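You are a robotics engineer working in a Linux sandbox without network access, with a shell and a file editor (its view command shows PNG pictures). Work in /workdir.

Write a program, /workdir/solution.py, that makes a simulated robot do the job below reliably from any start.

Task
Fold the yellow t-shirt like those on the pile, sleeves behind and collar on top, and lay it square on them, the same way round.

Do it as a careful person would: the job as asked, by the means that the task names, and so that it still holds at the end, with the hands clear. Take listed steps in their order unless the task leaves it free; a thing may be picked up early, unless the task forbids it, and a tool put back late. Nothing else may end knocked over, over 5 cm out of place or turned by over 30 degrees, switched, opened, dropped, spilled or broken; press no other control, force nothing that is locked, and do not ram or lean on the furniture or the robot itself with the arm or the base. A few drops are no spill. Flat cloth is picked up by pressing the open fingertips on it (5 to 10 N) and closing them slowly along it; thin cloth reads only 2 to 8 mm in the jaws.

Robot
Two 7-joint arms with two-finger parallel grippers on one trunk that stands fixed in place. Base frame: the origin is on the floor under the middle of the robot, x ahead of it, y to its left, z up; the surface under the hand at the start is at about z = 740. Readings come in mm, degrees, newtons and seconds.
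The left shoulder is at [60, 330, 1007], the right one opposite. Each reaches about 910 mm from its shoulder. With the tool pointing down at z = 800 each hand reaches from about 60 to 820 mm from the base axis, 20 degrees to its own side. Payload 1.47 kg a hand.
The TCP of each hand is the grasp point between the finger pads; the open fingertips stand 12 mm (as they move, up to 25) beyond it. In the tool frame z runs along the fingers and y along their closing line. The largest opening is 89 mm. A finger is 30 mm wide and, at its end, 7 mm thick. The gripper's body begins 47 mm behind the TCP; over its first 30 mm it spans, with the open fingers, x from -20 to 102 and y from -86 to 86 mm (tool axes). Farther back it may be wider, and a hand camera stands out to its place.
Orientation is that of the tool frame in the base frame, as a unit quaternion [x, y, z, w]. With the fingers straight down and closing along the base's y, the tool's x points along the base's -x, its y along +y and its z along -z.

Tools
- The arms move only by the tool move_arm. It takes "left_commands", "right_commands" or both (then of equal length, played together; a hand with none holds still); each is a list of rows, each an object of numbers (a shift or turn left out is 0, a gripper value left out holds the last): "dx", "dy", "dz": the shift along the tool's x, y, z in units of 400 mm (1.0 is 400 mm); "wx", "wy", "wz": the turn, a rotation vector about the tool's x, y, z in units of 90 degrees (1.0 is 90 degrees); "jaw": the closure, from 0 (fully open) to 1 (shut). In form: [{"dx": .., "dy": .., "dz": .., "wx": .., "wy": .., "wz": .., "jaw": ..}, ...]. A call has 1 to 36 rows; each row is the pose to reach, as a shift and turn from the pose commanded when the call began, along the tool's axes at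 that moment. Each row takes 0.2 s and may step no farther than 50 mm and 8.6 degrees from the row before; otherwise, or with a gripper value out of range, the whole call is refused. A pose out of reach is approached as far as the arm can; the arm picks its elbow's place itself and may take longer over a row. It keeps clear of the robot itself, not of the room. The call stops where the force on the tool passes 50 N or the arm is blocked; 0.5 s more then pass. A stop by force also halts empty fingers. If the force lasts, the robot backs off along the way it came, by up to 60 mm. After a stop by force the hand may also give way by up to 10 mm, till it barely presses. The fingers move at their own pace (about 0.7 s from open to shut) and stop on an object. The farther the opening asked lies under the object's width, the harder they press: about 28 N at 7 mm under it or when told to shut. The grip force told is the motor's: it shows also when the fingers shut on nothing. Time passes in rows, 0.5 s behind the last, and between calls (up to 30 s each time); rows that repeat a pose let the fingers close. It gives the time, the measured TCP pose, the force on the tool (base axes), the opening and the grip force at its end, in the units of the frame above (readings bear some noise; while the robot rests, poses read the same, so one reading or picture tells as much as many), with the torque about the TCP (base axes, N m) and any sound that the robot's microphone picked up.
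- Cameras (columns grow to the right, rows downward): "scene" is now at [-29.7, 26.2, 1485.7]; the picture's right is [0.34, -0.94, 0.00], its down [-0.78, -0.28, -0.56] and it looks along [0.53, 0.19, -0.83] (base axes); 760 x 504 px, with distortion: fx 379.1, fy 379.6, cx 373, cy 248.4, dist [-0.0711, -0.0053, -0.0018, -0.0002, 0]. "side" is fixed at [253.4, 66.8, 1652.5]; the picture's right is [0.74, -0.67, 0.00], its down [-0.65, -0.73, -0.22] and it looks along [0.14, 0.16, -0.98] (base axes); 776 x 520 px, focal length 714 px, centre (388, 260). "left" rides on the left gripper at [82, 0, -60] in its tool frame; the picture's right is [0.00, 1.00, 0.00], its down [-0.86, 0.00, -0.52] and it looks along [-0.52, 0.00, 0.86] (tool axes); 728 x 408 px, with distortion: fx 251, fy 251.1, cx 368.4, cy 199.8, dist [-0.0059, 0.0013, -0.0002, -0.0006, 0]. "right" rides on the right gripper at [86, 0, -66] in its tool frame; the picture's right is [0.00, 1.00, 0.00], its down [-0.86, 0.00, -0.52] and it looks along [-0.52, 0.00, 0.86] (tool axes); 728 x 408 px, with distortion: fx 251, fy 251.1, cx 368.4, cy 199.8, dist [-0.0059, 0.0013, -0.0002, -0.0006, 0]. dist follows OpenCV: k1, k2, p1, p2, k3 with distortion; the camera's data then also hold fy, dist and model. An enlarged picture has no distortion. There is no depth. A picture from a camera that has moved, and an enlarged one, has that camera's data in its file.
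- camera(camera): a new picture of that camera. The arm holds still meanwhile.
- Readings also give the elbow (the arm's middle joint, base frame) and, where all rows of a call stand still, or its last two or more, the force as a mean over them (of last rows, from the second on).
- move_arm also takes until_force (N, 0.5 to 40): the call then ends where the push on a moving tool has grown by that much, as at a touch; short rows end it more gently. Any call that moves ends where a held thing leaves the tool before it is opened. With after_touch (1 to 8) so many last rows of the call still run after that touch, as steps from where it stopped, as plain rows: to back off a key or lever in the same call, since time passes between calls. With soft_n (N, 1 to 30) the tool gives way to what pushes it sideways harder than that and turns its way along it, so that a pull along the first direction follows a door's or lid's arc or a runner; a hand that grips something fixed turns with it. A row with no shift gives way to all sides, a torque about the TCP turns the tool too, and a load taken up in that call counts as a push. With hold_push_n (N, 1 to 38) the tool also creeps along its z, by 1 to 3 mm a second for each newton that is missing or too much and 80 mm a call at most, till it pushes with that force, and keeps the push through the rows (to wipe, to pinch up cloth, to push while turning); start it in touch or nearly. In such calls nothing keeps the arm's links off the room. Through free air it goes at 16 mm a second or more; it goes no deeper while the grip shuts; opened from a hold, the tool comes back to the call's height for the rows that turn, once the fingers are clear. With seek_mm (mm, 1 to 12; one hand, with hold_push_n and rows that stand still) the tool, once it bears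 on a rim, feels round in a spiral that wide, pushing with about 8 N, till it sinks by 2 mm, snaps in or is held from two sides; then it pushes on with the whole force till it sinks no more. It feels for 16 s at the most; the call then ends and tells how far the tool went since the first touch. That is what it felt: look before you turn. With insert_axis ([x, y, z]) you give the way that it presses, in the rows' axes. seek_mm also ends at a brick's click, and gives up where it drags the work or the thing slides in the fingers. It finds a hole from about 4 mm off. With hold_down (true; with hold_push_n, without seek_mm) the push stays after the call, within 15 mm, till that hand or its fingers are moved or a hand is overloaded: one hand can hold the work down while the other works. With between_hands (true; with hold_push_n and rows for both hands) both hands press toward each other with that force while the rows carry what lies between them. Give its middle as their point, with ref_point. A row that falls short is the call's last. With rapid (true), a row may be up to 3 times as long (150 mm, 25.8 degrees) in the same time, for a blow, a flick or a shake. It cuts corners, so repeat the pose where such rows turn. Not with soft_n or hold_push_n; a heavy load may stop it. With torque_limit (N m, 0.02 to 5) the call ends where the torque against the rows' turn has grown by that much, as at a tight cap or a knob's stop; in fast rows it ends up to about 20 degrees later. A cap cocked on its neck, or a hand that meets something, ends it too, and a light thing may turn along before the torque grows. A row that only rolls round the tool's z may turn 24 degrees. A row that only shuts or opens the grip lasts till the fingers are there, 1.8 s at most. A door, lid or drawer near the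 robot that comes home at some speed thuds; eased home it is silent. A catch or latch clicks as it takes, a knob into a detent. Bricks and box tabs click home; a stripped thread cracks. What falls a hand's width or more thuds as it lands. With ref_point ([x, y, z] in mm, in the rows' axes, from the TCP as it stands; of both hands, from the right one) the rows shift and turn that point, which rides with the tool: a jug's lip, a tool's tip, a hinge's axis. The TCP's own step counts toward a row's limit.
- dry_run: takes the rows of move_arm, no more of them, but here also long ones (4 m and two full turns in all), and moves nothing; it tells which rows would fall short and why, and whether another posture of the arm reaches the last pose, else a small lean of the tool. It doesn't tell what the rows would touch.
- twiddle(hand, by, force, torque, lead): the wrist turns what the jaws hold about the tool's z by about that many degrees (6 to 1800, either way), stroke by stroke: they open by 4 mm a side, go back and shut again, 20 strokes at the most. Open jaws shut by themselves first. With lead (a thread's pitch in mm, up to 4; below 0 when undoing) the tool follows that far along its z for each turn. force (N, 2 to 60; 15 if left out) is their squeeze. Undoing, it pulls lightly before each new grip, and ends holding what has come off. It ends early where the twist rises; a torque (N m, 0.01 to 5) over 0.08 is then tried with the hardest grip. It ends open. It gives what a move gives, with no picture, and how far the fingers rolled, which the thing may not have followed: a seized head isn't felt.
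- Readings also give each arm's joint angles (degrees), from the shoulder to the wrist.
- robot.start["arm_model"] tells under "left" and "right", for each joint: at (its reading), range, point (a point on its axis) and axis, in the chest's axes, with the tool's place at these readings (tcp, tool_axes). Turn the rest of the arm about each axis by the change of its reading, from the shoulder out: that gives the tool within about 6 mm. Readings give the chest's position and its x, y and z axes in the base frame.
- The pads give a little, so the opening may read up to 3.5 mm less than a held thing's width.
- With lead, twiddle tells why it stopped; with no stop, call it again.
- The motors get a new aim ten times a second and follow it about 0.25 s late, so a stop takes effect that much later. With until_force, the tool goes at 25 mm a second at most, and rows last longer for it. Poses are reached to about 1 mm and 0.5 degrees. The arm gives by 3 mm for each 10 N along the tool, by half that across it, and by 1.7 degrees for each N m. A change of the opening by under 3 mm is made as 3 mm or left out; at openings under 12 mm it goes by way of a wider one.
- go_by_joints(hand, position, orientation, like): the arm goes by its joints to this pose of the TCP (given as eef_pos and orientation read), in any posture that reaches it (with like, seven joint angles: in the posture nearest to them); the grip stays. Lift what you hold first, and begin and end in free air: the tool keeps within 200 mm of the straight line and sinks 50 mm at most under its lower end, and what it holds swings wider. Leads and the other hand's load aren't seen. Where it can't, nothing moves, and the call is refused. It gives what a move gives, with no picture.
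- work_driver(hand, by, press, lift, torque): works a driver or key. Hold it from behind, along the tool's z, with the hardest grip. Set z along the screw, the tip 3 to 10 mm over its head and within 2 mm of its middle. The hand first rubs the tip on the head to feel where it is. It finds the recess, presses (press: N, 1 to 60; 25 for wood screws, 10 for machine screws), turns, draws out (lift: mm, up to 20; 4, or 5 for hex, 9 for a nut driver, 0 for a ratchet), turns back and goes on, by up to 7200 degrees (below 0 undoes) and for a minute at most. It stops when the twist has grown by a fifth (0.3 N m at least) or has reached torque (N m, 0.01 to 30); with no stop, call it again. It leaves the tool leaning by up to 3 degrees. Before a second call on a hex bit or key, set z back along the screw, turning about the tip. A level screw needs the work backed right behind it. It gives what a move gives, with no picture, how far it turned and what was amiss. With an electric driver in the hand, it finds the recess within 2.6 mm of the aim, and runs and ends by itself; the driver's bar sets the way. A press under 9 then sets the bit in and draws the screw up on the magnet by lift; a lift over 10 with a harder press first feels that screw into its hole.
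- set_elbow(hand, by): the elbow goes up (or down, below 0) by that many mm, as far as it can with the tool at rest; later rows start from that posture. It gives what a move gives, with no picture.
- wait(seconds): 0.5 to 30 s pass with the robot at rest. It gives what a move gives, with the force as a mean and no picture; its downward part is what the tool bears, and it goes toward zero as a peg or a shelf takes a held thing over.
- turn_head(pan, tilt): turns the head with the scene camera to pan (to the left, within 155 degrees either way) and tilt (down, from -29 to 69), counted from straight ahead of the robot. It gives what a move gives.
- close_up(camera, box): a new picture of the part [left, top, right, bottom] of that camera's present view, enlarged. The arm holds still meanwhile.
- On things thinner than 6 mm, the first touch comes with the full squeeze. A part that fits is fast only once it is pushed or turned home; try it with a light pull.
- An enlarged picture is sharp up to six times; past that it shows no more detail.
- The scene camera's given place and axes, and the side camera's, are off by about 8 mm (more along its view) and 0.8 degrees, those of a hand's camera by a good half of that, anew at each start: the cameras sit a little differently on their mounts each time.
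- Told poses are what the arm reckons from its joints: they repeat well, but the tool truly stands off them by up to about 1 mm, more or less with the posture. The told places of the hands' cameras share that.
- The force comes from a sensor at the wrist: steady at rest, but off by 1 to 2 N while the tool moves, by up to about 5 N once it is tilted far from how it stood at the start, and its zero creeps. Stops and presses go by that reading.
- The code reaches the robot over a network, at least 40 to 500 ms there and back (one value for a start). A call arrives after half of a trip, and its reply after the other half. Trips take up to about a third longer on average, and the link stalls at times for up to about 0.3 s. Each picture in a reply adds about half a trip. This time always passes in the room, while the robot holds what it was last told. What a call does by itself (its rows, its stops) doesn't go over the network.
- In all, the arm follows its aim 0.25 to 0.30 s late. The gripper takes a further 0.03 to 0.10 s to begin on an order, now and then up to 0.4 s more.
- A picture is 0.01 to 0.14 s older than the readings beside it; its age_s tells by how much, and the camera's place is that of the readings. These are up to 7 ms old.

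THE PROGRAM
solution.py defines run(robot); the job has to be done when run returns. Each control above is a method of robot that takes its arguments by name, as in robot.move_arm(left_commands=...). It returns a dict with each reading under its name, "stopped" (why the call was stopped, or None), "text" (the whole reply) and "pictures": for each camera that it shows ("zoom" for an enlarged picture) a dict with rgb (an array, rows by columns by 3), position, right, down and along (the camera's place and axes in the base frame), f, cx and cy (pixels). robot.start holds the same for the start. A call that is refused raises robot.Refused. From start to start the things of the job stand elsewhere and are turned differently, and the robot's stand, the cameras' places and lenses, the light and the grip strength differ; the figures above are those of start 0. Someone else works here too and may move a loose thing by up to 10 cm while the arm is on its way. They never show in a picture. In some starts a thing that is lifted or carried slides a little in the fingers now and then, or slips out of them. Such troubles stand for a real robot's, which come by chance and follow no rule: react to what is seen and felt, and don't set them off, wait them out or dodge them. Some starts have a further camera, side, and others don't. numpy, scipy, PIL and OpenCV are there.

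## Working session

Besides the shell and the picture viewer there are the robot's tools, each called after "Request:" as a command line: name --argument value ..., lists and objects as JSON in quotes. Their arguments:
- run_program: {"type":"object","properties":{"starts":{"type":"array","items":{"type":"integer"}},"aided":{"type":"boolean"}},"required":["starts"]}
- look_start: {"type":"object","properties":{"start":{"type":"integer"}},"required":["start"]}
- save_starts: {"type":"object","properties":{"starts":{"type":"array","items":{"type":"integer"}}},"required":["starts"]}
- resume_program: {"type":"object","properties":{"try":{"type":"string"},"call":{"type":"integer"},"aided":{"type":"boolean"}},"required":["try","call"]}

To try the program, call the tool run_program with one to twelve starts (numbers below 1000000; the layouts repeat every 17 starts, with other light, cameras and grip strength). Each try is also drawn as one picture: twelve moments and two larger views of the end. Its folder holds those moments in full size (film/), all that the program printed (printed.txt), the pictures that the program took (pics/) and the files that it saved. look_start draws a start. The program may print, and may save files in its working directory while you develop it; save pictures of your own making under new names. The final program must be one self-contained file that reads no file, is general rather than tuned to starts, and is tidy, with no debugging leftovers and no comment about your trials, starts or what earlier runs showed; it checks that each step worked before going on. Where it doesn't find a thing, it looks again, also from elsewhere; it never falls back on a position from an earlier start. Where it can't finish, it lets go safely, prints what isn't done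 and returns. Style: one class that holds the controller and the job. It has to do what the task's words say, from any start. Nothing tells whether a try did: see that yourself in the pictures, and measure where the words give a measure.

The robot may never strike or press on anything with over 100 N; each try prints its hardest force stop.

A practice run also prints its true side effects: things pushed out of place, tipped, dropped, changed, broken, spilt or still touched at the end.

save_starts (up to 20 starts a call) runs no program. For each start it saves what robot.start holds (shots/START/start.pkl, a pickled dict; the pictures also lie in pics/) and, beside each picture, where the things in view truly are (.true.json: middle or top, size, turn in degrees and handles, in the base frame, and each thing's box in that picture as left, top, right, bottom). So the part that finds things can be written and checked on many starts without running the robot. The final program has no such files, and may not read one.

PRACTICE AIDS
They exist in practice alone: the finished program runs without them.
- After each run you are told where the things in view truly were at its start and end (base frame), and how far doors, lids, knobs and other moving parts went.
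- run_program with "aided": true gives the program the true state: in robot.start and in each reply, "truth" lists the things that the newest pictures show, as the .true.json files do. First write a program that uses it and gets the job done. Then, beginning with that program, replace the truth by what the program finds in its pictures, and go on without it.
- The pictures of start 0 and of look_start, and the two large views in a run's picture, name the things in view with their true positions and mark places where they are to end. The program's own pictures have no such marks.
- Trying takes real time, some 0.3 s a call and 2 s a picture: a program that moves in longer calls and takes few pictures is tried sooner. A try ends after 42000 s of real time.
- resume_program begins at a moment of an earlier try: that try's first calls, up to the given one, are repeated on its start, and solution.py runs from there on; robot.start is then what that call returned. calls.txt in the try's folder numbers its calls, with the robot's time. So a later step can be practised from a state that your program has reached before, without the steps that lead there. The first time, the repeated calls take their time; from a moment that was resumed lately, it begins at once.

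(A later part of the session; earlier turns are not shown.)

```bash
cd /workdir; sed -n 400,760p dev/final_src.py
```

```text
            except self.robot.Refused:
                stopped = "refused"
            if stopped:
                break
        self.aim.update(aims)
        missed = [hand for hand in rows if np.linalg.norm(self.state[hand + "_eef_pos"] - rows[hand][-1][0]) > 8]
        for hand in rows:
            if stopped or options or hand in missed:
                self.aim[hand]["gap"] = part[hand][-1][2]
                self.take_stock(hand)
        self.require("blocked" not in str(stopped), "an arm was blocked")
        return not stopped and (bool(options) or not missed)

    def go_by_joints(self, hand, **change):
        """Takes a hand to an aim in a posture with the elbow up and the wrist in the middle of its range."""
        aim = self.resolved(hand, dict(self.aim[hand], side=0.0, lean=(0, 0)), change)
        tcp, turn, _ = self.pose_for(aim)
        away = azimuth(tcp - SHOULDER[hand])
        like = [-SIDE[hand] * away, 0, 0, 100, 0, 80, -SIDE[hand] * wrap(away - aim["side"])]
        try:
            self.call("go_by_joints", hand=hand, position=tcp.tolist(), orientation=turn.as_quat().tolist(), like=like)
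        except self.robot.Refused:
            self.go({"step": 80, hand: aim})
            return
        self.aim[hand] = aim
        if np.linalg.norm(self.state[hand + "_eef_pos"] - tcp) > 8:
            self.take_stock(hand)

    def raised(self, hands, by):
        return {hand: dict(z=self.aim[hand]["z"] + by) for hand in hands}

    def pair(self, middle, width, z, bearing=90, **more):
        """Aims for both hands, with the left one in this direction from the right."""
        return {hand: dict(xy=np.asarray(middle) + SIDE[hand] * width / 2 * direction(bearing), z=z,
                           **{key: value[hand] if isinstance(value, dict) else value for key, value in more.items()})
                for hand in HANDS}

    def park(self, *first, hands=HANDS):
        """Plays these legs and takes the hands out of the camera's view; one by one, if the arms hinder each other."""
        if self.go(*first, {"step": 130, **{hand: PARK[hand] for hand in hands}}):
            return
        for hand in [*hands, *hands]:
            if np.linalg.norm(self.aim[hand]["xy"] - PARK[hand]["xy"]) > 30:
                self.go({hand: dict(z=max(self.aim[hand]["z"], 70))}, {"step": 80, hand: PARK[hand]})

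    def straighten(self):
        """Undoes the twist that an empty arm has gathered."""
        for hand in HANDS:
            if abs(self.state[hand + "_joint angles"][2]) > 40:
                self.go_by_joints(hand, **PARK[hand])

    # ---- eyes ----

    def picture(self, points=None):
        """A picture of the head's camera, enlarged to these points if any are given."""
        if points is None:
            self.scene = self.call("camera", camera="scene")["pictures"]["scene"]
            return remounted(self.scene, self.mount)
        height, width = self.scene["rgb"].shape[:2]
        pixels = project(remounted(self.scene, self.mount), points).reshape(-1, 2)
        low = np.clip(np.nanmin(pixels, 0), 0, [width - 60, height - 40])
        high = np.clip(np.nanmax(pixels, 0), low + [60, 40], [width, height])
        box = np.r_[low, high].astype(int).tolist()
        return remounted(self.call("close_up", camera="scene", box=box)["pictures"]["zoom"], self.mount)

    def face(self, pan, tilt):
        self.call("turn_head", pan=float(pan), tilt=float(tilt))
        return self.picture()

    def calibrate(self):
        """Finds how the head's camera sits on its mount, from where it sees the fingertips."""
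        sightings = []
        for spots in (((600, 200, 165), (520, -500, 135)), ((520, 50, 185), (680, -400, 135)),
                      ((500, 100, 285), (450, -300, 285))):
            self.go({"step": 120, **{hand: dict(xy=spot[:2], z=spot[2], gap=0) for hand, spot in zip(HANDS, spots)}},
                    {"rows": 1})
            for hand in HANDS:
                tip = self.tip(hand)
                margin = 42 * np.linalg.norm(tip - self.scene["position"]) / self.scene["f"]
                picture = self.picture([tip + sign * margin * (1.5 * self.scene["right"] + self.scene["down"])
                                        for sign in (-1, 1)])
                pixel, match = find_fingertips(picture, tip, self.turn(hand))
                if match > 0.6:
                    sightings.append((picture, tip, pixel))

        def misfit(error):
            seen = [(project(remounted(picture, error), tip) - pixel) * np.linalg.norm(tip - picture["position"])
                    / picture["f"] / 0.7 for picture, tip, pixel in sightings]
            return np.concatenate(seen + [error / [8, 8, 8, 0.8, 0.8, 0.8]])

        self.mount = least_squares(misfit, np.zeros(6), loss="soft_l1", f_scale=2.0).x

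    def find_pile(self, picture, near=None, least=0.52):
        """The pose of the pile's top shirt, or None."""
        eye, top = picture["position"], TABLE + PILE_HEIGHT - 6

        def foot(points):
            return eye[:2] + (points - eye[:2]) * (eye[2] - top) / (eye[2] - TABLE - 10)

        turns = [range(a - 42, a + 43, 6) for a in (0, 90, 180, 270)] if near is None else [near[2] + np.arange(-30, 31, 6)]
        best = None
        for patch in patches(yellow(resample(picture, table_grid(top))), 25000):
            if near is not None and beyond_edge(patch, place(near, [(0, PILE_LENGTH / 2)]))[0] > 60:
                continue
            for headings in turns:
                pose, share = fit_outline(patch, FOLDED_OUTLINE, headings, near, foot)
                score = share + (10 * min(neckline(picture, pose, top + 4)[0], 0.03) if near is None else 0)
                if share > least and (best is None or score > best[0]):
                    best = score, pose
        return None if best is None else best[1]

    def track_pile(self, picture):
        pile = None if self.on_pile else self.find_pile(picture, self.pile, least=0.7)
        if pile is not None:
            self.pile = pile

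    def pile_picture(self):
        corners = place(self.pile, [(across, down) for across in (-200, 200) for down in (-110, 330)])
        return self.picture(at_height(corners, TABLE + PILE_HEIGHT))

    def pile_side(self):
        """How far to the left the pile begins."""
        return place(self.pile, FOLDED_OUTLINE)[:, 1].min()

    def lane(self):
        """The y along which the shirt is laid out, clear of the pile."""
        return min(self.pile_side() - 280, 0)

    def find_front_edge(self, picture):
        """How far ahead the table begins."""
        colours = resample(picture, table_grid(TABLE))[:, (GRID_Y > -250) & (GRID_Y < self.pile[1])]
        lab = cv2.cvtColor(cv2.GaussianBlur(colours, (0, 0), 0.8), cv2.COLOR_RGB2LAB).astype(float)
        change = np.percentile(np.linalg.norm((lab[6:] - lab[:-6]) * [1, 3, 3], axis=-1), 30, axis=1)
        ahead = GRID_X[3:-3]
        change[ahead > place(self.pile, FOLDED_OUTLINE)[:, 0].min()] = 0
        return ahead[change > 0.5 * change.max()].max() + 2

    def yellow_beside_pile(self, picture, z, margin, pile_height):
        """What shows yellow at this height over the table, but for the pile with a margin round it."""
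        grid, eye = table_grid(TABLE + z), picture["position"]
        rim = place(self.pile, [(across * (PILE_HALF_WIDTH + margin), down)
                                for across in (-1, 1) for down in (-margin, PILE_LENGTH + margin)])
        rim = np.vstack([eye[:2] + (rim - eye[:2]) * (eye[2] - TABLE - z) / (eye[2] - TABLE - height)
                         for height in (0, pile_height)])
        hidden = np.zeros(grid.shape[:2], np.uint8)
        cv2.fillConvexPoly(hidden, cv2.convexHull(((rim - grid[0, 0, :2]) / CELL)[:, ::-1].astype(np.int32)), 1)
        on_table = (grid[..., 0] > self.front - 40) & (grid[..., 0] < self.front + 700) & (grid[..., 1] < self.pile[1] + 150)
        return yellow(resample(picture, grid)) & on_table & (hidden == 0)

    def look(self, z=4):
        """The loose shirt as a patch of the table; where it doesn't show, the head looks round."""
        picture = self.picture([(x, y, TABLE) for x in (self.front - 40, self.front + 620)
                                for y in (self.lane() - 480, self.pile[1] + 170)])
        self.track_pile(picture)
        found = patches(self.yellow_beside_pile(picture, z, 13, PILE_HEIGHT))
        if not found:
            for pan, tilt in HEAD_POSES:
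                found = found or patches(self.yellow_beside_pile(self.face(pan, tilt), z, 13, PILE_HEIGHT))
            self.face(*HEAD_POSES[0])
        self.require(found, "the loose shirt is not to be seen on the table")
        return found[0]

    def front_neckline(self, pose, z):
        """How far off its place in the pattern the front neckline shows, or None."""
        corners = place(pose, [(across, down) for across in (-130, 130) for down in (-40, 150)])
        strength, shift = neckline(self.picture(at_height(corners, TABLE + z)), pose, TABLE + z)
        return shift if strength > 0.025 else None

    def takeable(self, cloth, hand):
        """The points of the cloth that lie on the table, in this hand's reach and clear of the pile."""
        across, down = unplace(self.pile, cloth.points).T
        clear = (abs(across) > PILE_HALF_WIDTH + 25) | (abs(down - PILE_LENGTH / 2) > PILE_LENGTH / 2 + 25)
        near = np.linalg.norm(cloth.points - SHOULDER[hand][:2], axis=1) < REACH
        points = cloth.points[clear & near & (cloth.points[:, 0] > self.front + 4)]
        self.require(len(points) > 200, "the shirt lies out of reach")
        return points

    def margins(self, cloth, pose, rows):
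        """How far the cloth reaches out on each hand's side within these rows of the pattern."""
        across, down = unplace(pose, cloth.points).T
        across = across[(down > rows[0]) & (down < rows[1])]
        self.require(len(across) > 100, "the shirt has shifted")
        return {hand: np.percentile(-SIDE[hand] * across, 99.7) for hand in HANDS}

    def collar_end(self, cloth, pose):
        """The row of the pattern in which the cloth begins."""
        across, down = unplace(pose, cloth.points).T
        self.require(np.sum(abs(across) < 60) > 100, "the shirt has shifted")
        return np.percentile(down[abs(across) < 60], 0.3)

    def find_collar(self, cloth, pose):
        """The pose, shifted to where the collar lies now."""
        guess = np.r_[place(pose, (0, self.collar_end(cloth, pose) - 3)), pose[2]]
        return np.r_[fit_outline(cloth, COLLAR_OUTLINE, (), guess)[0][:2], pose[2]]

    def outermost(self, cloth, pose, side, hand, rows, slant=0):
        """The spot for a hand to pinch where the cloth reaches farthest out on one side, within rows of the pattern."""
        points = self.takeable(cloth, hand)
        down = unplace(pose, points)[:, 1]
        points = points[(down > rows[0]) & (down < rows[1])]
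        self.require(len(points) > 100, "the shirt has shifted")
        outward = pose[2] - SIDE[side] * (90 + slant)
        reach = points @ direction(outward)
        edge = edge_of(points, points[reach > reach.max() - 14].mean(0), outward)
        self.require(edge is not None, "the shirt's edge is ragged")
        return edge - 7 * direction(outward)

    # ---- handling cloth ----

    def grip_at(self, hand, xy, outward, side=0, tilt=6, slack=40):
        """A grip that closes about along a direction, its outer finger lower and its camera near this side."""
        tip = np.r_[xy, TABLE + 6]
        choices = sorted((abs(off) + 0.8 * abs(lean) + 0.25 * abs(wrap(outward + off + flip - side)), off, flip, lean)
                         for off in range(-slack, slack + 1, 5) for flip in (90, -90) for lean in range(-20, 51, 5))
        for _, off, flip, lean in choices:
            camera_side = outward + off + flip
            lean = lean * direction(camera_side) - tilt * direction(outward + off)
            stretch, roll = arm_stretch(hand, tip, tool_turn(camera_side, lean))
            if LEAST_STRETCH <= stretch <= MOST_STRETCH and abs(roll) < 140:
                return dict(xy=xy, side=camera_side, lean=lean)
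        return dict(xy=xy, side=azimuth(tip - SHOULDER[hand]), lean=(0, 0))

    def pinch(self, grips, gap=26, thickness=6, over=80, push=7):
        """Presses the open fingertips on the cloth and closes them slowly along it; true if every hand holds some."""
        above = {hand: dict(grip, z=over, gap=gap) for hand, grip in grips.items()}
        self.go({"step": 130, **above}, {"step": 50, **{hand: dict(z=thickness + 3) for hand in grips}})
        if any(np.linalg.norm(self.tip(hand)[:2] - above[hand]["xy"]) > 12 or self.aim[hand]["z"] > thickness + 30
               for hand in grips):
            return False
        gaps = [gap] * 3 + list(np.linspace(gap, 15, 2 + int((gap - 15) / 7))) + [0] * 3
        self.go(*({hand: dict(xy=self.aim[hand]["xy"] + 0.6 * (-1) ** k * direction(self.aim[hand]["side"]), gap=opening)
                   for hand in grips} for k, opening in enumerate(gaps)), hold_push_n=push)
        if any(self.state[hand + "_gripper_force"] < 15 for hand in grips):
            self.call("wait", seconds=0.5)
        return self.holds(*grips)

    def letting_go(self, hands, sweep=None):
        """The legs that open the hands, brush the held edge flat and lift clear."""
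        legs = [{hand: dict(gap=22, z=self.aim[hand]["z"] + rise) for hand in hands} for rise in (0.7, 1.5)]
        if sweep:
            legs.append({"step": 20, **{hand: dict(xy=self.aim[hand]["xy"] + sweep[hand]) for hand in hands}})
        return legs + [self.raised(hands, 70)]

    def turn_over(self, ends, bow):
        """Carries what the hands hold to these aims, in arcs that rise by this share of their span."""
        spans = {hand: np.linalg.norm(end["xy"] - self.aim[hand]["xy"]) for hand, end in ends.items()}
        count = max(4, int(np.ceil(max(spans.values()) / 28)))
        legs = [{} for _ in range(count)]
        for hand, end in ends.items():
            start = self.aim[hand]
            end = {"lean": start["lean"] - (start["lean"] @ direction(start["side"])) * direction(start["side"]), **end}
            for share, leg in zip(np.arange(1, count + 1) / count, legs):
                leg[hand] = {key: start[key] + (end[key] - start[key]) * (1 - np.cos(np.pi * share)) / 2 for key in end}
                leg[hand]["z"] = start["z"] + (end["z"] - start["z"]) * share + bow * spans[hand] * np.sin(np.pi * share)
        return self.go(*legs)

    def put_down(self):
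        """Lays what the hands still hold on the free part of the table."""
        held = [hand for hand in HANDS if self.holds(hand)]
        free = [hand for hand in HANDS if hand not in held]
        if all(self.aim[hand]["z"] < 35 for hand in held):
            return
        if free:
            self.park(self.raised(free, 40), hands=free)
        middle = np.mean([self.aim[hand]["xy"] for hand in held], 0)
        spots = {hand: self.aim[hand]["xy"] - middle + [max(self.front + 120, 420), self.lane()] for hand in held}
        self.go({"step": 60, **{hand: dict(z=max(self.aim[hand]["z"], 380)) for hand in held}},
                {"step": 80, **{hand: dict(xy=spots[hand]) for hand in held}},
                {"step": 60, **{hand: dict(xy=spots[hand] + [170, 0], z=30) for hand in held}})
        self.on_pile = False

    def clear_away(self):
        """Leaves the shirt on the table and parks the hands, from wherever the work broke off."""
        for _ in range(2):
            with suppress(*self.troubles):
                self.put_down()
                break
        for _ in range(2):
            with suppress(*self.troubles):
                self.park(*self.letting_go(HANDS))
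                break
        for hand in HANDS:
            if np.linalg.norm(self.aim[hand]["xy"] - PARK[hand]["xy"]) > 30:
                with suppress(*self.troubles):
                    self.go({hand: dict(z=max(self.aim[hand]["z"], 200), gap=22)})
                    self.go_by_joints(hand, **PARK[hand])

    # ---- spreading ----

    def draw_out(self, hand, xy, way, thickness=12):
        """Takes the shirt by one spot, lets it hang and lays it out behind the hand."""
        grip = self.grip_at(hand, xy, way + 90, -60 * SIDE[hand], tilt=0, slack=90)
        if not self.pinch({hand: grip}, 24, thickness, over=130):
            return False
        x = max(self.front, 330)
        start, end = np.array([[x, -380], [x + 340, 75]] if hand == "left" else [[x, -10], [x + 340, -440]])
        self.go(self.raised([hand], 90),
                {"step": 100, hand: dict(xy=start, z=530, side=-100 * SIDE[hand], lean=(0, 0))}, {"rows": 1},
                {"step": 60, hand: dict(xy=(start + end) / 2, z=280, side=-115 * SIDE[hand], lean=(0, 0))},
                {"step": 60, hand: dict(xy=end, z=20, side=-125 * SIDE[hand], lean=(0, 0))})
        return self.holds(hand)

    def take_corner(self, hand, cloth, outward):
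        """Pinches the corner that lies farthest this way, and deeper in if that misses."""
        for inset in (16, 26):
            xy, way = tip_of(self.takeable(cloth, hand), outward, inset)
            if self.pinch({hand: self.grip_at(hand, xy, way + 90, -90, tilt=0, slack=90)}, thickness=8):
                return
            self.park(*self.letting_go([hand]), hands=[hand])
            cloth = self.look()
        self.require(False, "the pinches at a corner missed")

    def take_by_two_corners(self, cloth):
        """Draws the shirt out with one hand and takes its far end with the other."""
        middle = cloth.points.mean(0)
        hand = "left" if np.linalg.norm(middle - SHOULDER["left"][:2]) < 700 else "right"
        points = self.takeable(cloth, hand)
        farthest = points[np.argmax(np.linalg.norm(points - middle, axis=1))]
        self.require(self.draw_out(hand, *tip_of(points, unit(farthest - middle), 12)), "the shirt did not come along")
        cloth, held = self.look(), self.tip(hand)[:2]
        farthest = cloth.points[np.argmax(np.linalg.norm(cloth.points - held, axis=1))]
        self.take_corner(OTHER[hand], cloth, unit(farthest - held))

    def hang_and_lay(self, length, free_end, sides, width=None, slant=0):
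        """Lets the shirt hang taut from both hands and lays it down away from the robot, drawing it smooth."""
        def at(ahead, z, lean):
            return self.pair(np.array([free_end, self.lane() - slant]) + ahead * direction(slant), apart, z, 90 + slant,
                             side={hand: sides[hand] + slant for hand in HANDS}, lean=-lean * direction(slant))

        back = max(-75, 215 - free_end)
        lean = max(0, (330 - free_end - back) / 5)
        apart = width or self.width() - 10
        self.go(self.raised(HANDS, 50), {"step": 85, **at(back, length + 25, lean)})
        if width is None and self.holds(*HANDS):
            apart = max(self.width() + 10, 495)
            self.go({"step": 5, **at(back, length + 25, lean)}, until_force=2.0)
        self.require(self.holds(*HANDS), "the shirt slipped out of the fingers")
        apart = self.width() - 4
        self.go({"rows": 2}, {"step": 48, **at(back + 0.42 * (length - back), 0.64 * length, 0)},
                {"step": 48, **at(length - 18, 32, 20)}, at(length, 6, 20))
        self.require(self.holds(*HANDS), "the shirt slipped out of the fingers")

    def bring_hem_near(self):
        """Trades corners till the shirt lies with its hem stretched toward the robot; gives the cloth and the hem's pose."""
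        last = None
        for _ in range(4):
            self.hang_and_lay(350, max(self.front + 40, 330), dict.fromkeys(HANDS, -90))
            cloth = self.look()
            hem, square = fit_outline(cloth, HEM_OUTLINE, range(138, 223, 6))
            if square > 0.78:
                self.go(*self.letting_go(HANDS))
                return cloth, hem
            corner = tip_of(cloth.points, direction(180))[0]
            last = OTHER[last] if last else min(HANDS, key=lambda hand: np.linalg.norm(self.tip(hand)[:2] - corner))
            self.go(*self.letting_go([last]))
            self.take_corner(last, cloth, direction(180))
        self.require(False, "the hem would not come to lie straight")

    def take_hem(self, cloth, hem):
        """Pinches both ends of the hem; where it points at the robot, the left hand takes the far one."""
        for _ in range(3):
```

```bash
cd /workdir; sed -n 760,1100p dev/final_src.py; cat dev/addon.py
```

```text
        for _ in range(3):
            sideways = abs(wrap(hem[2] - 90)) < 45
            signs = sorted((-1, 1), key=lambda sign: -place(hem, (sign, 0))[0 if sideways else 1])
            edges = [edge_of(cloth.points, place(hem, (sign * 143, 60)), hem[2]) for sign in signs]
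            if all(edge is not None for edge in edges) and self.pinch(
                    {hand: self.grip_at(hand, edge - 10 * direction(hem[2]), hem[2], 0 if sideways else -90)
                     for hand, edge in zip(HANDS, edges)}, gap=36):
                return
            self.park(*self.letting_go(HANDS))
            cloth = self.look()
            hem, square = fit_outline(cloth, HEM_OUTLINE, hem[2] + np.arange(-30, 31, 6), near=hem)
            self.require(square > 0.7, "the hem no longer lies straight")
        self.require(False, "the pinches at the hem missed")

    def hem_sides(self):
        """Where the hands' cameras would point if the held hem ran from right to left."""
        return {hand: self.aim[hand]["side"] + 90 - self.bearing() for hand in HANDS}

    def release_hem(self):
        self.park(*self.letting_go(HANDS, dict.fromkeys(HANDS, 30 * direction(self.bearing() - 90))))

    def swap_hands(self, width):
        """Lays the hem down pointing at the robot, so that each hand can take the other's corner."""
        x, sides = max(self.front + 175, 480), self.hem_sides()

        def at(y, z, turn):
            return self.pair((x, y), width, z, 90 + turn, side={hand: sides[hand] + turn for hand in HANDS}, lean=(0, 0))

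        self.go(self.raised(HANDS, 50), {"step": 85, **at(-230, LENGTH + 10, 0)}, {"step": 60, **at(-210, 330, 50)},
                {"step": 60, **at(-100, 140, 70)}, {"step": 50, **at(0, 30, 90)}, at(20, 6, 90))
        self.require(self.holds(*HANDS), "the shirt slipped out of the fingers")
        self.release_hem()
        return self.look(), np.array([x, 35, 90.0])

    def look_at_spread(self, pose):
        """The cloth, its pose, the share of its outline that fits the pattern, and how far its shorter sleeve reaches."""
        cloth = self.look()
        pose, flat = fit_outline(cloth, SHIRT_OUTLINE, range(150, 223, 6), near=pose)
        return cloth, pose, flat, min(self.margins(cloth, pose, SLEEVE_ROWS).values())

    def draw_sleeves(self, cloth, pose):
        """Pulls the sleeves gently apart till the shoulders lie taut."""
        spots = {hand: self.outermost(cloth, pose, hand, hand, SLEEVE_ROWS, -10) for hand in HANDS}
        if self.pinch({hand: self.grip_at(hand, spot, pose[2] - SIDE[hand] * 100) for hand, spot in spots.items()}):
            ends = {hand: place(pose, (-SIDE[hand] * 229, max(104, unplace(pose, spot)[1] - 30)))
                    for hand, spot in spots.items()}
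            crowding = max(0, ends["left"][1] + 35 - self.pile_side())
            self.go({hand: dict(z=11) for hand in HANDS})
            self.go({"step": 4, **{hand: dict(xy=end - [0, crowding]) for hand, end in ends.items()}}, until_force=1.0)
        self.park(*self.letting_go(HANDS))

    def spread_out(self, cloth):
        """Gets the shirt to lie flat on its front with its collar to the robot; gives the cloth and its pose."""
        hem, square = fit_outline(cloth, HEM_OUTLINE)
        if square < 0.9 or abs(wrap(hem[2] + 90)) < 45:
            self.take_by_two_corners(cloth)
            cloth, hem = self.bring_hem_near()
        free_end = max(self.front - 22, 295)
        slant = next((slant for slant in (0, 4, 8) if np.linalg.norm(
            [free_end, self.lane()] + LENGTH * direction(slant) - SHOULDER["left"][:2]) < REACH - 15), 12)
        for _ in range(4):
            self.take_hem(cloth, hem)
            width = self.width() + 10
            self.hang_and_lay(LENGTH - 18, free_end, self.hem_sides(), width, slant)
            pose, flat = fit_outline(self.look(), SHIRT_OUTLINE, range(150, 223, 6))
            if flat > 0.6 and self.front_neckline(pose, 4) is not None:
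                cloth, hem = self.swap_hands(width)
                continue
            side_known = flat > 0.6
            self.release_hem()
            cloth, pose, flat, sleeves = self.look_at_spread(pose)
            if flat > 0.6 and sleeves < 215:
                self.draw_sleeves(cloth, pose)
                cloth, pose, flat, sleeves = self.look_at_spread(pose)
            if flat > 0.75 and sleeves > 175 and (side_known or self.front_neckline(pose, 4) is None):
                return cloth, pose
            hem, square = fit_outline(cloth, HEM_OUTLINE, range(-30, 43, 6))
            self.require(square > 0.6, "the shirt would not lie flat")
        self.require(False, "the shirt would not lie flat")

    # ---- folding ----

    def underpass(self, hand, xy, lean):
        """A grip that keeps the wrist low and away from the other arm."""
        side = azimuth(xy - SHOULDER[hand][:2]) + 25 * SIDE[hand]
        corner = np.array([13, -8]) @ direction(lean) if lean else 0
        return dict(xy=xy + corner * direction(side), side=side,
                    lean=lean * direction(side) - 6 * direction(side - 90 * SIDE[hand]))

    def side_move(self, cloth, pose, side, hand, rows):
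        """The grip with which a hand takes the hem's corner or the sleeve of one side, and the aim to which it takes it."""
        sign, sleeve = -SIDE[side], rows == SLEEVE_ROWS
        spot = self.outermost(cloth, pose, side, hand, rows if sleeve else (385, 415), -15 if sleeve else 0)
        across, down = unplace(pose, spot) * [sign, 1]
        if sleeve:
            across, z = 2 * SLEEVE_MIRROR[side] - min(across + 10, 233), 12 if side == "left" else 17
        else:
            across, z = 2 * HEM_MIRROR[side] - max(across, 143), 10
        end = dict(xy=place(pose, (sign * across, down)), z=z)
        if hand == side:
            return self.grip_at(hand, spot, pose[2] + sign * (100 if sleeve else 90), slack=70), end
        leans = UNDERPASS_LEANS[hand]
        return self.underpass(hand, spot, leans[0]), dict(end, **self.underpass(hand, end["xy"], leans[1]))

    def fold_side(self, cloth, pose, side):
        """Turns one side onto the back; its own hand takes the hem's corner, the other one the sleeve under that arm."""
        for attempt in range(5):
            parts = [rows for rows in (HEM_ROWS, SLEEVE_ROWS) if self.margins(cloth, pose, rows)[side] > 125]
            if not parts:
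                return cloth, pose
            self.require(attempt < 4, "a side would not stay folded")
            hands = [side, OTHER[side]][:len(parts) if attempt < 2 else 1]
            moves = {hand: self.side_move(cloth, pose, side, hand, rows) for hand, rows in zip(hands, parts)}
            sweep = None
            if self.pinch({hand: grip for hand, (grip, _) in moves.items()}, over=55):
                ends = {hand: end for hand, (_, end) in moves.items()}
                if not self.turn_over(ends, 0.3):
                    for hand in reversed(hands):
                        self.turn_over({hand: ends[hand]}, 0.1)
                sweep = dict.fromkeys(hands, 25 * SIDE[side] * direction(pose[2] + 90))
            self.park(*self.letting_go(hands, sweep))
            cloth = self.look(6)
            pose = self.find_collar(cloth, pose)

    def fold_in_half(self, cloth, pose):
        """Brings the hem up to the shoulders."""
        for _ in range(3):
            across, down = unplace(pose, cloth.points).T
            grips = {}
            for hand in HANDS:
                outward = pose[2] - SIDE[hand] * 90
                lane = down[abs(SIDE[hand] * across + 55) < 12]
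                self.require(len(lane) > 100, "the shirt has shifted")
                edge = edge_of(cloth.points, place(pose, (0, np.percentile(lane, 99.5) - 20)), outward)
                self.require(edge is not None, "the shirt's edge is ragged")
                grips[hand] = self.grip_at(hand, edge - 9 * direction(outward), outward, tilt=10, slack=20)
            if self.pinch(grips, gap=34, thickness=12):
                break
            self.park(*self.letting_go(HANDS))
            cloth = self.look(6)
        self.require(self.holds(*HANDS), "the pinches at the hem missed")
        fold, loop = self.collar_end(cloth, pose) + PILE_LENGTH, 65
        ends = {}
        for hand in HANDS:
            across, down = unplace(pose, self.aim[hand]["xy"])
            ends[hand] = dict(xy=place(pose, (across + 4 * np.sign(across), 2 * fold - down + loop)), z=28)
        self.require(self.turn_over(ends, 0.38) and self.holds(*HANDS), "the hem slipped out of the fingers")
        self.park(*self.letting_go(HANDS))

    # ---- stacking ----

    def take_fold(self, pose):
        """Pinches the folded shirt at both ends of its fold; gives its length, and how far its collar lies to the left."""
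        gap, outward = 44, pose[2] + 180
        leans = splayed(-12 * direction(outward), pose[2] - 90)
        self.straighten()
        for _ in range(3):
            cloth = self.look(14)
            across, down = unplace(pose, cloth.points).T
            middle = np.percentile(across[down > down.max() - 50], [0.5, 99.5]).mean()
            edges = {hand: edge_of(cloth.points, place(pose, (middle - SIDE[hand] * 69, 100)), outward) for hand in HANDS}
            self.require(all(edge is not None for edge in edges.values()), "the folded shirt is too narrow")
            centre = (edges["left"] + edges["right"]) / 2
            length = unplace(pose, centre)[1] - self.collar_end(cloth, pose)
            aside = (self.find_collar(cloth, pose)[:2] - centre) @ unit(edges["left"] - edges["right"])
            self.want(192 < length < 222 and 165 < np.ptp(np.percentile(across, [0.2, 99.8])) < 216 and abs(aside) < 24,
                      "the folded shirt is not of the pile's shape")
            held = self.pinch({hand: dict(xy=edge - (gap / 2 - 9) * direction(outward), side=pose[2] - 90, lean=leans[hand])
                               for hand, edge in edges.items()}, gap, thickness=20, push=8)
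            if held and all(self.state[hand + "_finger_gap"] > 4.2 for hand in HANDS):
                return length, aside
            self.park(*self.letting_go(HANDS))
        self.require(False, "the pinches at the fold missed")

    def over_pile(self, spot, width, z, lean):
        """A leg that takes both hands over a spot of the pile. To reach far they lean ahead alike, so the cloth hangs square."""
        ahead, left = direction(self.pile[2]), self.pile[2] + 90
        far_tip = at_height(place(self.pile, spot) - width / 2 * direction(left), TABLE + PILE_HEIGHT + z + 6)
        while lean < 50 and arm_stretch("right", far_tip, tool_turn(left, splayed(lean * ahead, left)["right"]))[0] > MOST_STRETCH:
            lean += 1
        return {"step": 32, **self.pair(place(self.pile, spot), width, PILE_HEIGHT + z, left,
                                        lean=splayed(lean * ahead, left), side=left)}

    def stack(self, pose):
        """Lets the folded shirt hang from its fold and lays it on the pile, collar end first and front up."""
        length, aside = self.take_fold(pose)
        width, bearing = self.width() + 9, self.bearing()
        start = (self.aim["left"]["xy"] + self.aim["right"]["xy"]) / 2
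        hanging, toward = length - 5, direction(pose[2])
        upright = splayed((0, 0), bearing)
        self.go({"step": 35, **self.pair(start + 0.3 * hanging * toward, width, 0.55 * hanging, bearing)},
                *({"step": 35, **self.pair(start + 0.75 * hanging * toward, width, z, bearing, lean=upright)}
                  for z in (hanging, hanging + PILE_HEIGHT + 25)))
        self.require(self.holds(*HANDS), "the folded shirt slipped out of the fingers")
        self.track_pile(self.pile_picture())
        across, end = -6 - 0.4 * np.clip(aside, -25, 25), 93 + length / 2
        self.on_pile = True
        arrived = self.go(self.over_pile((across, -25), width, hanging + 25, 0), {"rows": 8})
        self.require(self.holds(*HANDS), "the folded shirt slipped out of the fingers")
        self.require(arrived, "the hands did not get over the pile")
        self.go(*(self.over_pile((across, down), width, z, lean) for down, z, lean in
                  ((-25, hanging - 18, 0), (0.4 * hanging, 0.66 * hanging, 7), (end - 16, 40, 18), (end, 12, 18))))
        self.park(*self.letting_go(HANDS, dict.fromkeys(HANDS, -16 * direction(self.pile[2]))))

    def overhang(self, picture, margin):
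        """The points of cloth that stick out from the stack, in the pile's pattern."""
        found = patches(self.yellow_beside_pile(picture, STACK_HEIGHT - 7, margin, STACK_HEIGHT), 40)
        return unplace(self.pile, np.vstack([np.empty((0, 2))] + [patch.points for patch in found]))

    def check_stack(self):
        """Looks that the shirt lies square on the pile; the left hand's camera sees the side that the head can't."""
        self.want(len(self.overhang(self.pile_picture(), 10)) * CELL ** 2 < 150, "the shirt sticks out over the pile")
        shift = self.front_neckline(self.pile, STACK_HEIGHT + 4)
        self.want(shift is not None and abs(shift[0]) <= 18 and abs(shift[1]) <= 16, "the collar is not in its place on top")
        left = self.pile[2] + 90
        self.go({"step": 130, "left": dict(xy=place(self.pile, (50, PILE_LENGTH / 2)), z=200, side=left,
                                           lean=12 * direction(left))}, {"rows": 1})
        beyond = self.overhang(self.call("camera", camera="left")["pictures"]["left"], 17)
        self.park(hands=["left"])
        self.want(np.sum(beyond[:, 0] > PILE_HALF_WIDTH) * CELL ** 2 < 60, "the shirt sticks out at the pile's left side")

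    def take_off_pile(self):
        for down in (170, 90):
            taken = self.draw_out("left", place(self.pile, (0, down)), 0, STACK_HEIGHT - 6)
            self.park(*self.letting_go(["left"]))
            if taken:
                self.on_pile = False
                return

    # ---- the job ----

    def get_ready(self):
        """Checks the camera, and finds the pile and the table's edge."""
        self.go_by_joints("right", xy=(480, -480), z=135)
        self.go_by_joints("left", xy=(600, 200), z=165)
        self.mount = np.zeros(6)
        self.face(*HEAD_POSES[0])
        self.calibrate()
        self.park()
        picture = self.picture()
        self.pile = self.find_pile(picture)
        for pan, tilt in HEAD_POSES[1:]:
            if self.pile is None:
                self.pile = self.find_pile(self.face(pan, tilt))
                picture = self.face(*HEAD_POSES[0])
        self.require(self.pile is not None, "the pile is not to be seen")
        self.front = self.find_front_edge(picture)

    def attempt(self):
        self.flaws = []
        if self.front is None:
            self.get_ready()
        self.straighten()
        if self.on_pile:
            self.take_off_pile()
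        cloth = self.look()
        self.on_pile = False
        cloth, pose = self.spread_out(cloth)
        collar = pose
        for side in HANDS:
            cloth, collar = self.fold_side(cloth, collar, side)
        self.fold_in_half(cloth, pose)
        self.stack(pose)
        self.check_stack()

    def work(self):
        for _ in range(MOST_ATTEMPTS):
            try:
                self.attempt()
            except self.troubles as trouble:
                print(f"At {self.state['t']:.0f} s the work broke off: {trouble}.")
                self.clear_away()
                if self.state["t"] > TIME_FOR_ATTEMPTS:
                    break
            else:
                print("The shirt lies folded on the pile" + "".join(f"; not done: {flaw}" for flaw in self.flaws) + ".")
                return
        print("Not done: the shirt is not folded and laid on the pile.")


def run(robot):
    ShirtFolder(robot).work()


import pickle, sys, time, traceback
np.set_printoptions(precision=1, suppress=True, linewidth=200)
def log(*a):
    with open('log.txt','a') as f: f.write(' '.join(str(x) for x in a)+'\n')
def caller(*skip):
    f=sys._getframe(2)
    while f.f_code.co_name in skip: f=f.f_back
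    return f
class Logged(ShirtFolder):
    n=0; k=0; t0=None
    def call(s,control,**kw):
        t0=time.time(); s.t0=s.t0 or t0; s.n+=1; truth=s.state.get('truth'); who=caller('go','park','picture','pile_picture','go_by_joints').f_code.co_name
        try: r=super().call(control,**kw)
        except s.robot.Refused as e: log(f'#{s.n} {control} REFUSED {e}'); raise
        if not r.get('truth'): s.state['truth']=truth
        if control in('close_up','camera'):
            if s.front is not None:
                p=r['pictures'].get('zoom') or r['pictures'][kw['camera']]; who=caller('picture','pile_picture','look').f_code.co_name
                name={'attempt':'heap','take_by_two_corners':'rope','look_at_spread':'flat','fold_side':'sides','take_fold':'half','stack':'pile','front_neckline':'neck','spread_out':'laid','bring_hem_near':'laid','check_stack':'placed' if kw['camera']=='scene' else 'over'}.get(who,who)
                s.k+=1; pickle.dump((remounted(p,s.mount) if kw['camera']=='scene' else p,s.state.get('truth'),{k:v for k,v in s.state.items() if k not in('pictures','arm_model','truth')}),open(f'v{s.k:02d}_{name}.pkl','wb')); log('   view',s.k,name)
            return r
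        extra=[l[:230] for l in r['text'].split('\n') if l and not l.startswith(('t:','left_','right_','chest','head','left joints','right joints','taken')) and l!=r.get('stopped')]
        log(f'#{s.n} {who} {control} rows {max(len(kw.get(h+"_commands",[])) for h in HANDS)} wall {time.time()-t0:.0f}/{time.time()-s.t0:.0f} t={r.get("t")}',*(['STOP',str(r['stopped'])[:200]] if r.get('stopped') else []),*extra)
        for h in HANDS:
            if h+'_commands' in kw or kw.get('hand')==h:
                log('     ',h[0],s.tip(h)-[0,0,740],'F',r[h+'_force'],'gap',r[h+'_finger_gap'],r[h+'_gripper_force'],'q',np.round(r[h+'_joint angles']).astype(int).tolist())
        return r
    def go(s,*a,**k):
        ok=super().go(*a,**k)
        if not ok and not k: log('   NOT THERE',caller('park').f_code.co_name)
        return ok
    def get_ready(s): super().get_ready(); log('   ready',s.mount.round(2),s.pile.round(1),s.front,s.lane())
    def track_pile(s,p): super().track_pile(p); log('   pile',s.pile)
    def look_at_spread(s,pose):
        r=super().look_at_spread(pose); log('   flat',r[1].round(),round(r[2],2),{h:round(v) for h,v in s.margins(r[0],r[1],SLEEVE_ROWS).items()}); return r
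    def find_collar(s,cloth,pose):
        now=super().find_collar(cloth,pose)
        if caller().f_code.co_name=='fold_side': log('   collar',unplace(pose,now[:2]).round(),[[round(v) for v in s.margins(cloth,now,rows).values()] for rows in ((50,150),(150,300),(300,420))])
        return now
    def front_neckline(s,pose,z):
        r=super().front_neckline(pose,z); log('   check neck' if z>20 else '   neckline',r); return r
    def overhang(s,p,m):
        r=super().overhang(p,m); log('   overhang',len(r)*4,int(np.sum(r[:,0]>90))*4); return r
    def want(s,c,flaw):
        v=caller().f_locals
        if 'length' in v: log('   length',round(v['length']),np.percentile(v['across'],[.2,99.8]).round(),'aside',round(v['aside']))
        super().want(c,flaw)
    def attempt(s):
        try: super().attempt()
        except Exception as e:
            log('   TROUBLE',e if isinstance(e,RuntimeError) else traceback.format_exc()); raise


def run(robot):
    Logged(robot).work()
```

```bash
cd /workdir; ls dev; grep -n "def side_move" -A32 dev/job_019.py; grep -n "def stack" -A45 dev/job_019.py; grep -n "MIRROR\|SLEEVE_SUM\|HEM_SUM" dev/job_019.py dev/base_019.py
```

```text
__pycache__
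addon.py
base.py
base_019.py
caps.py
caps2.py
caps3.py
caps4.py
devtools.py
exp007.py
fake.py
final.py
final_src.py
ghost.py
ghost2.py
grips.py
job.py
job_013.py
job_016.py
job_019.py
kin.py
lib.py
lib2.py
meas.py
mont.py
offs.py
offs2.py
placed.py
placed2.py
r012
r014
r015
r016
r018
r019
seq.py
strips.py
summ.py
t_cal.py
t_fake.py
t_ghost.py
t_neck.py
t_perc.py
t_sleeve.py
t_tmpl.py
tops.py
view
views.py
vis.py
383:    def side_move(self, cloth, pose, side, hand, rows):
384-        """The grip with which a hand takes the hem's corner or the sleeve of one side, and the aim to which it takes it."""
385-        sign, sleeve = -SIDE[side], rows == SLEEVE_ROWS
386-        spot = self.outermost(cloth, pose, side, hand, rows if sleeve else (385, 415), -15 if sleeve else 0)
387-        across, down = unplace(pose, spot) * [sign, 1]
388-        if sleeve:
389-            across, z = self.V.get("sleeve_sum", 222) + sign - min(across + 10, 233), 12 if side == "left" else 17
390-        else:
391-            across, z = self.V.get("hem_sum", 174) - 2 * sign - max(across, 143), 10
392-        self.trace("move", side, hand, unplace(pose, spot).round(), round(sign * across))
393-        end = dict(xy=place(pose, (sign * across, down)), z=z)
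394-        if hand == side:
395-            return self.grip_at(hand, spot, pose[2] + sign * (100 if sleeve else 90), slack=70), end
396-        leans = UNDERPASS_LEANS[hand]
397-        return self.underpass(hand, spot, leans[0]), dict(end, **self.underpass(hand, end["xy"], leans[1]))
398-
399-    def underpass(self, hand, xy, lean):
400-        """A grip that keeps the wrist low and away from the other arm."""
401-        side = azimuth(xy - SHOULDER[hand][:2]) + 25 * SIDE[hand]
402-        corner = np.array([13, -8]) @ direction(lean) if lean else 0
403-        return dict(xy=xy + corner * direction(side), side=side, lean=lean * direction(side) - 6 * direction(side - 90 * SIDE[hand]))
404-
405-    def fold_side(self, cloth, pose, side):
406-        """Turns one side onto the back; its own hand takes the hem's corner, the other one the sleeve under that arm."""
407-        for attempt in range(5):
408-            parts = [rows for rows in (HEM_ROWS, SLEEVE_ROWS) if self.margins(cloth, pose, rows)[side] > 125]
409-            if not parts:
410-                return cloth, pose
411-            self.require(attempt < 4, "a side would not stay folded")
412-            hands = [side, OTHER[side]][:len(parts) if attempt < 2 else 1]
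413-            moves = {hand: self.side_move(cloth, pose, side, hand, rows) for hand, rows in zip(hands, parts)}
414-            sweep = None
415-            if self.pinch({hand: grip for hand, (grip, _) in moves.items()}, over=55):
487:    def stack(self, pose):
488-        """Lets the folded shirt hang from its fold and lays it on the pile, collar end first and front up."""
489-        length, aside = self.take_fold(pose)
490-        width, bearing = self.width() + 9, self.bearing()
491-        start = (self.aim["left"]["xy"] + self.aim["right"]["xy"]) / 2
492-        hanging, toward = length - 5, direction(pose[2])
493-        clear = hanging + PILE_HEIGHT + 25
494-        upright = self.splayed((0, 0), bearing)
495-        self.go({"step": 35, **self.pair(start + 0.3 * hanging * toward, width, 0.55 * hanging, bearing)},
496-                {"step": 35, **self.pair(start + 0.75 * hanging * toward, width, hanging, bearing, lean=upright)},
497-                {"step": 35, **self.pair(start + 0.75 * hanging * toward, width, clear, bearing, lean=upright)})
498-        self.require(self.holds(*HANDS), "the folded shirt slipped out of the fingers")
499-        picture = self.pile_picture()
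500-        self.trace("look", "pile", picture)
501-        self.track_pile(picture)
502-        ahead = direction(self.pile[2])
503-
504-        def at(down, z, lean=0):
505-            return {"step": 32, **self.pair(place(self.pile, (off, down)), width, PILE_HEIGHT + z, self.pile[2] + 90,
506-                                            lean=self.splayed(lean * ahead, self.pile[2] + 90), side=self.pile[2] + 90)}
507-
508-        end, off, lean = 93 + length / 2, -8 - 0.4 * np.clip(aside, -25, 25), 18
509-        self.on_pile = True
510-        self.go(at(-25, clear - PILE_HEIGHT), {"rows": self.V.get("settle", 1)})
511-        self.require(self.holds(*HANDS), "the folded shirt slipped out of the fingers")
512-        self.trace("hanging")
513-        self.go(at(-25, hanging - 18), at(0.4 * hanging, 0.66 * hanging, 0.4 * lean), at(end - 16, 40, lean), at(end, 12, lean))
514-        self.park(*self.letting_go(HANDS, dict.fromkeys(HANDS, -16 * ahead)))
515-
516-    def check_stack(self):
517-        picture = self.pile_picture()
518-        self.trace("look", "placed", picture)
519-        overhang = [round(sum(patch.area for patch in patches(self.yellow_beside_pile(picture, 55, margin, 62), 40)))
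520-                    for margin in (10, 15, 20, 25)]
521-        shift = self.front_neckline(self.pile, 66)
522-        self.trace("overhang", overhang, shift)
523-        left = self.pile[2] + 90
524-        self.go({"step": 130, "left": dict(xy=place(self.pile, (50, PILE_LENGTH / 2)), z=200, side=left, lean=12 * direction(left))},
525-                {"rows": 1})
526-        self.trace("look", "over", self.call("camera", camera="left")["pictures"]["left"])
527-        self.park(hands=["left"])
528-
529-    # ---- the job ----
530-
531-    def get_ready(self):
532-        self.go_by_joints("right", xy=(480, -480), z=135)
```

```bash
cd /workdir; cat dev/summ.py; python3 dev/summ.py 'runs/020_*' | cut -c1-220 | head -150
```

```text
import sys,glob,re
for d in [x for p in sys.argv[1:] for x in sorted(glob.glob(p),key=lambda f:int(f.split('start')[1]))]:
    L=open(d+'/log.txt').read().split('\n'); out=[]
    for l in L:
        l=l.strip()
        if l.startswith('VAR'): out.append(re.sub(r"[{}' ]|until.*",'',l[3:]))
        elif re.match('TROUBLE',l): out.append('T:'+l[8:40]+'\n    ')
        elif re.match('length|overhang|NOT THERE|Traceback|check',l): out.append(re.sub(r'\s+',' ',l).replace('NOT THERE','NT').replace('overhang','oh').replace('check ','').replace('length','L').replace('.','')[:50])
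        elif 'STOP' in l and 'as much as was asked' not in l: out.append('STOP '+l.split()[1]+' '+l.split('STOP')[1][16:62])
        elif l.startswith('flat ['): out.append('fl '+re.search(r'\] (\S+)',l).group(1)+' '+'/'.join(re.findall(r": (\d+)",l)))
        elif l.startswith('neckline [') : out.append('swap')
    print(d.split('start')[-1],' | '.join(out))
85 swap | fl 0.99 189/234 | fl 0.85 191/242 | L 208 [-89 107] aside 13 | oh 0 0 | neck [-20 -2] | T:the collar is not in its place o
     | fl 0.84 232/199 | fl 0.88 237/228 | NT pinch | NT pinch | NT pinch | L 218 [-104 101] aside 22 | oh 76 0 | neck [-16 -2] | oh 292 0
86 fl 0.93 235/185 | fl 0.93 238/213 | L 204 [-104 114] aside 11 | T:the folded shirt is not of the p
     | fl 0.96 176/235 | fl 0.99 188/239 | L 208 [-92 91] aside 2 | oh 0 0 | neck [ -2 -13] | oh 0 0
87 fl 0.8 185/186 | fl 0.85 193/220 | L 202 [-94 111] aside 24 | T:the folded shirt is not of the p
     | fl 0.85 182/229 | fl 0.94 195/238 | NT pinch | NT turn_over | L 206 [-97 84] aside 19 | oh 0 0 | neck [4 1] | oh 0 0
89 fl 0.93 229/234 | L 205 [-97 98] aside 21 | oh 0 0 | neck [20 10] | T:the collar is not in its place o
     | swap | fl 0.94 233/210 | fl 0.75 238/218 | fl 0.75 202/216 | fl 0.75 212/219 | fl 0.76 204/216 | fl 0.74 208/217 | T:the shirt would not lie flat
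     | fl 0.78 230/238 | NT turn_over | NT turn_over | NT fold_side | NT fold_side | NT pinch | NT pinch | L 212 [-103 103] aside 9 | oh 0 0 | neck [10 10] | oh 0 0
90 fl 0.86 225/222 | L 212 [-93 90] aside 5 | oh 0 0 | neck [-6 8] | oh 0 0
92 fl 0.91 230/199 | fl 0.96 233/223 | L 199 [-97 101] aside 28 | T:the folded shirt is not of the p
     | fl 0.75 186/154 | fl 0.78 191/149 | fl 0.99 194/234 | fl 0.74 202/237 | fl 0.75 200/236 | fl 0.76 201/237 | L 209 [-94 85] aside 10 | oh 0 0 | neck [14 2] | oh 0 0
93 fl 0.82 198/181 | fl 0.75 221/229 | fl 0.91 188/235 | fl 0.78 194/243 | L 205 [-81 99] aside 14 | oh 0 0 | neck [-24 2] | T:the collar is not in its place o
     | T:the hem would not come to lie st
     | T:the hem would not come to lie st
     | swap | fl 1.0 227/183 | fl 0.97 239/195 | NT pinch | NT fold_side | NT pinch | NT fold_side | L 210 [-95 110] aside 21 | oh 0 0 | neck [ 4 12] | oh 264 0
95 fl 0.91 232/234 | L 197 [-106 104] aside 13 | oh 388 0 | T:the shirt sticks out over the pi
     | fl 0.6 204/146 | fl 0.75 229/204 | fl 0.99 236/211 | NT pinch | L 201 [-105 79] aside 2 | oh 0 0 | neck [-20 11] | T:the collar is not in its place o
     | STOP draw_out 12 (left hand): the held thing left the tool;  | NT draw_out | T:the loose shirt is not to be see
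     | T:the loose shirt is not to be see
     | T:the loose shirt is not to be see
     | T:the loose shirt is not to be see
     | T:the loose shirt is not to be see
     | T:the loose shirt is not to be see
     | T:the loose shirt is not to be see
     | T:the loose shirt is not to be see
     | T:the loose shirt is not to be see
     | T:the loose shirt is not to be see
    
96 fl 0.91 234/183 | fl 0.85 236/235 | L 223 [-103 109] aside -21 | T:the folded shirt is not of the p
     | STOP draw_out 9 (left hand): the held thing left the tool; t | NT draw_out | T:the shirt did not come along
     | fl 0.88 182/231 | fl 0.96 192/244 | L 211 [-92 98] aside 22 | oh 224 0 | T:the shirt sticks out over the pi
     | swap | fl 0.95 181/202 | fl 0.78 188/205 | L 206 [-107 87] aside 17 | oh 132 0 | neck [22 12] | T:the collar is not in its place o
     | STOP draw_out 10 (left hand): the held thing left the tool;  | NT draw_out | fl 0.96 204/233 | fl 0.97 211/243 | L 203 [-96 79] aside 17 | oh 0 0 | neck [-4 3] | oh 0 0
97 fl 0.9 201/203 | fl 0.86 224/213 | L 205 [-87 93] aside -15 | oh 0 0 | neck [-10 -3] | oh 0 0
99 fl 0.84 217/164 | fl 0.93 221/182 | L 208 [-96 114] aside 28 | T:the folded shirt is not of the p
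     | fl 0.72 158/164 | fl 0.84 193/173 | NT hang_and_lay | fl 0.8 222/233 | L 208 [-99 92] aside 21 | oh 0 0 | neck [6 3] | oh 0 0
101 STOP hang_and_lay 5 (right hand): the held thing left the tool;  | NT hang_and_lay | T:the shirt slipped out of the fin
     | fl 0.9 202/201 | fl 0.93 213/209 | L 209 [-83 115] aside 14 | oh 1052 0 | T:the shirt sticks out over the pi
     | T:the hem would not come to lie st
     | fl 0.56 140/196 | swap | fl 0.68 184/149 | fl 0.68 197/180 | fl 0.74 169/180 | fl 0.71 185/197 | T:the shirt would not lie flat
     | T:the shirt did not come along
     | fl 0.66 176/194 | fl 0.9 188/206 | L 212 [-95 100] aside 16 | oh 548 0 | neck [ 12 -11] | oh 0 0
```

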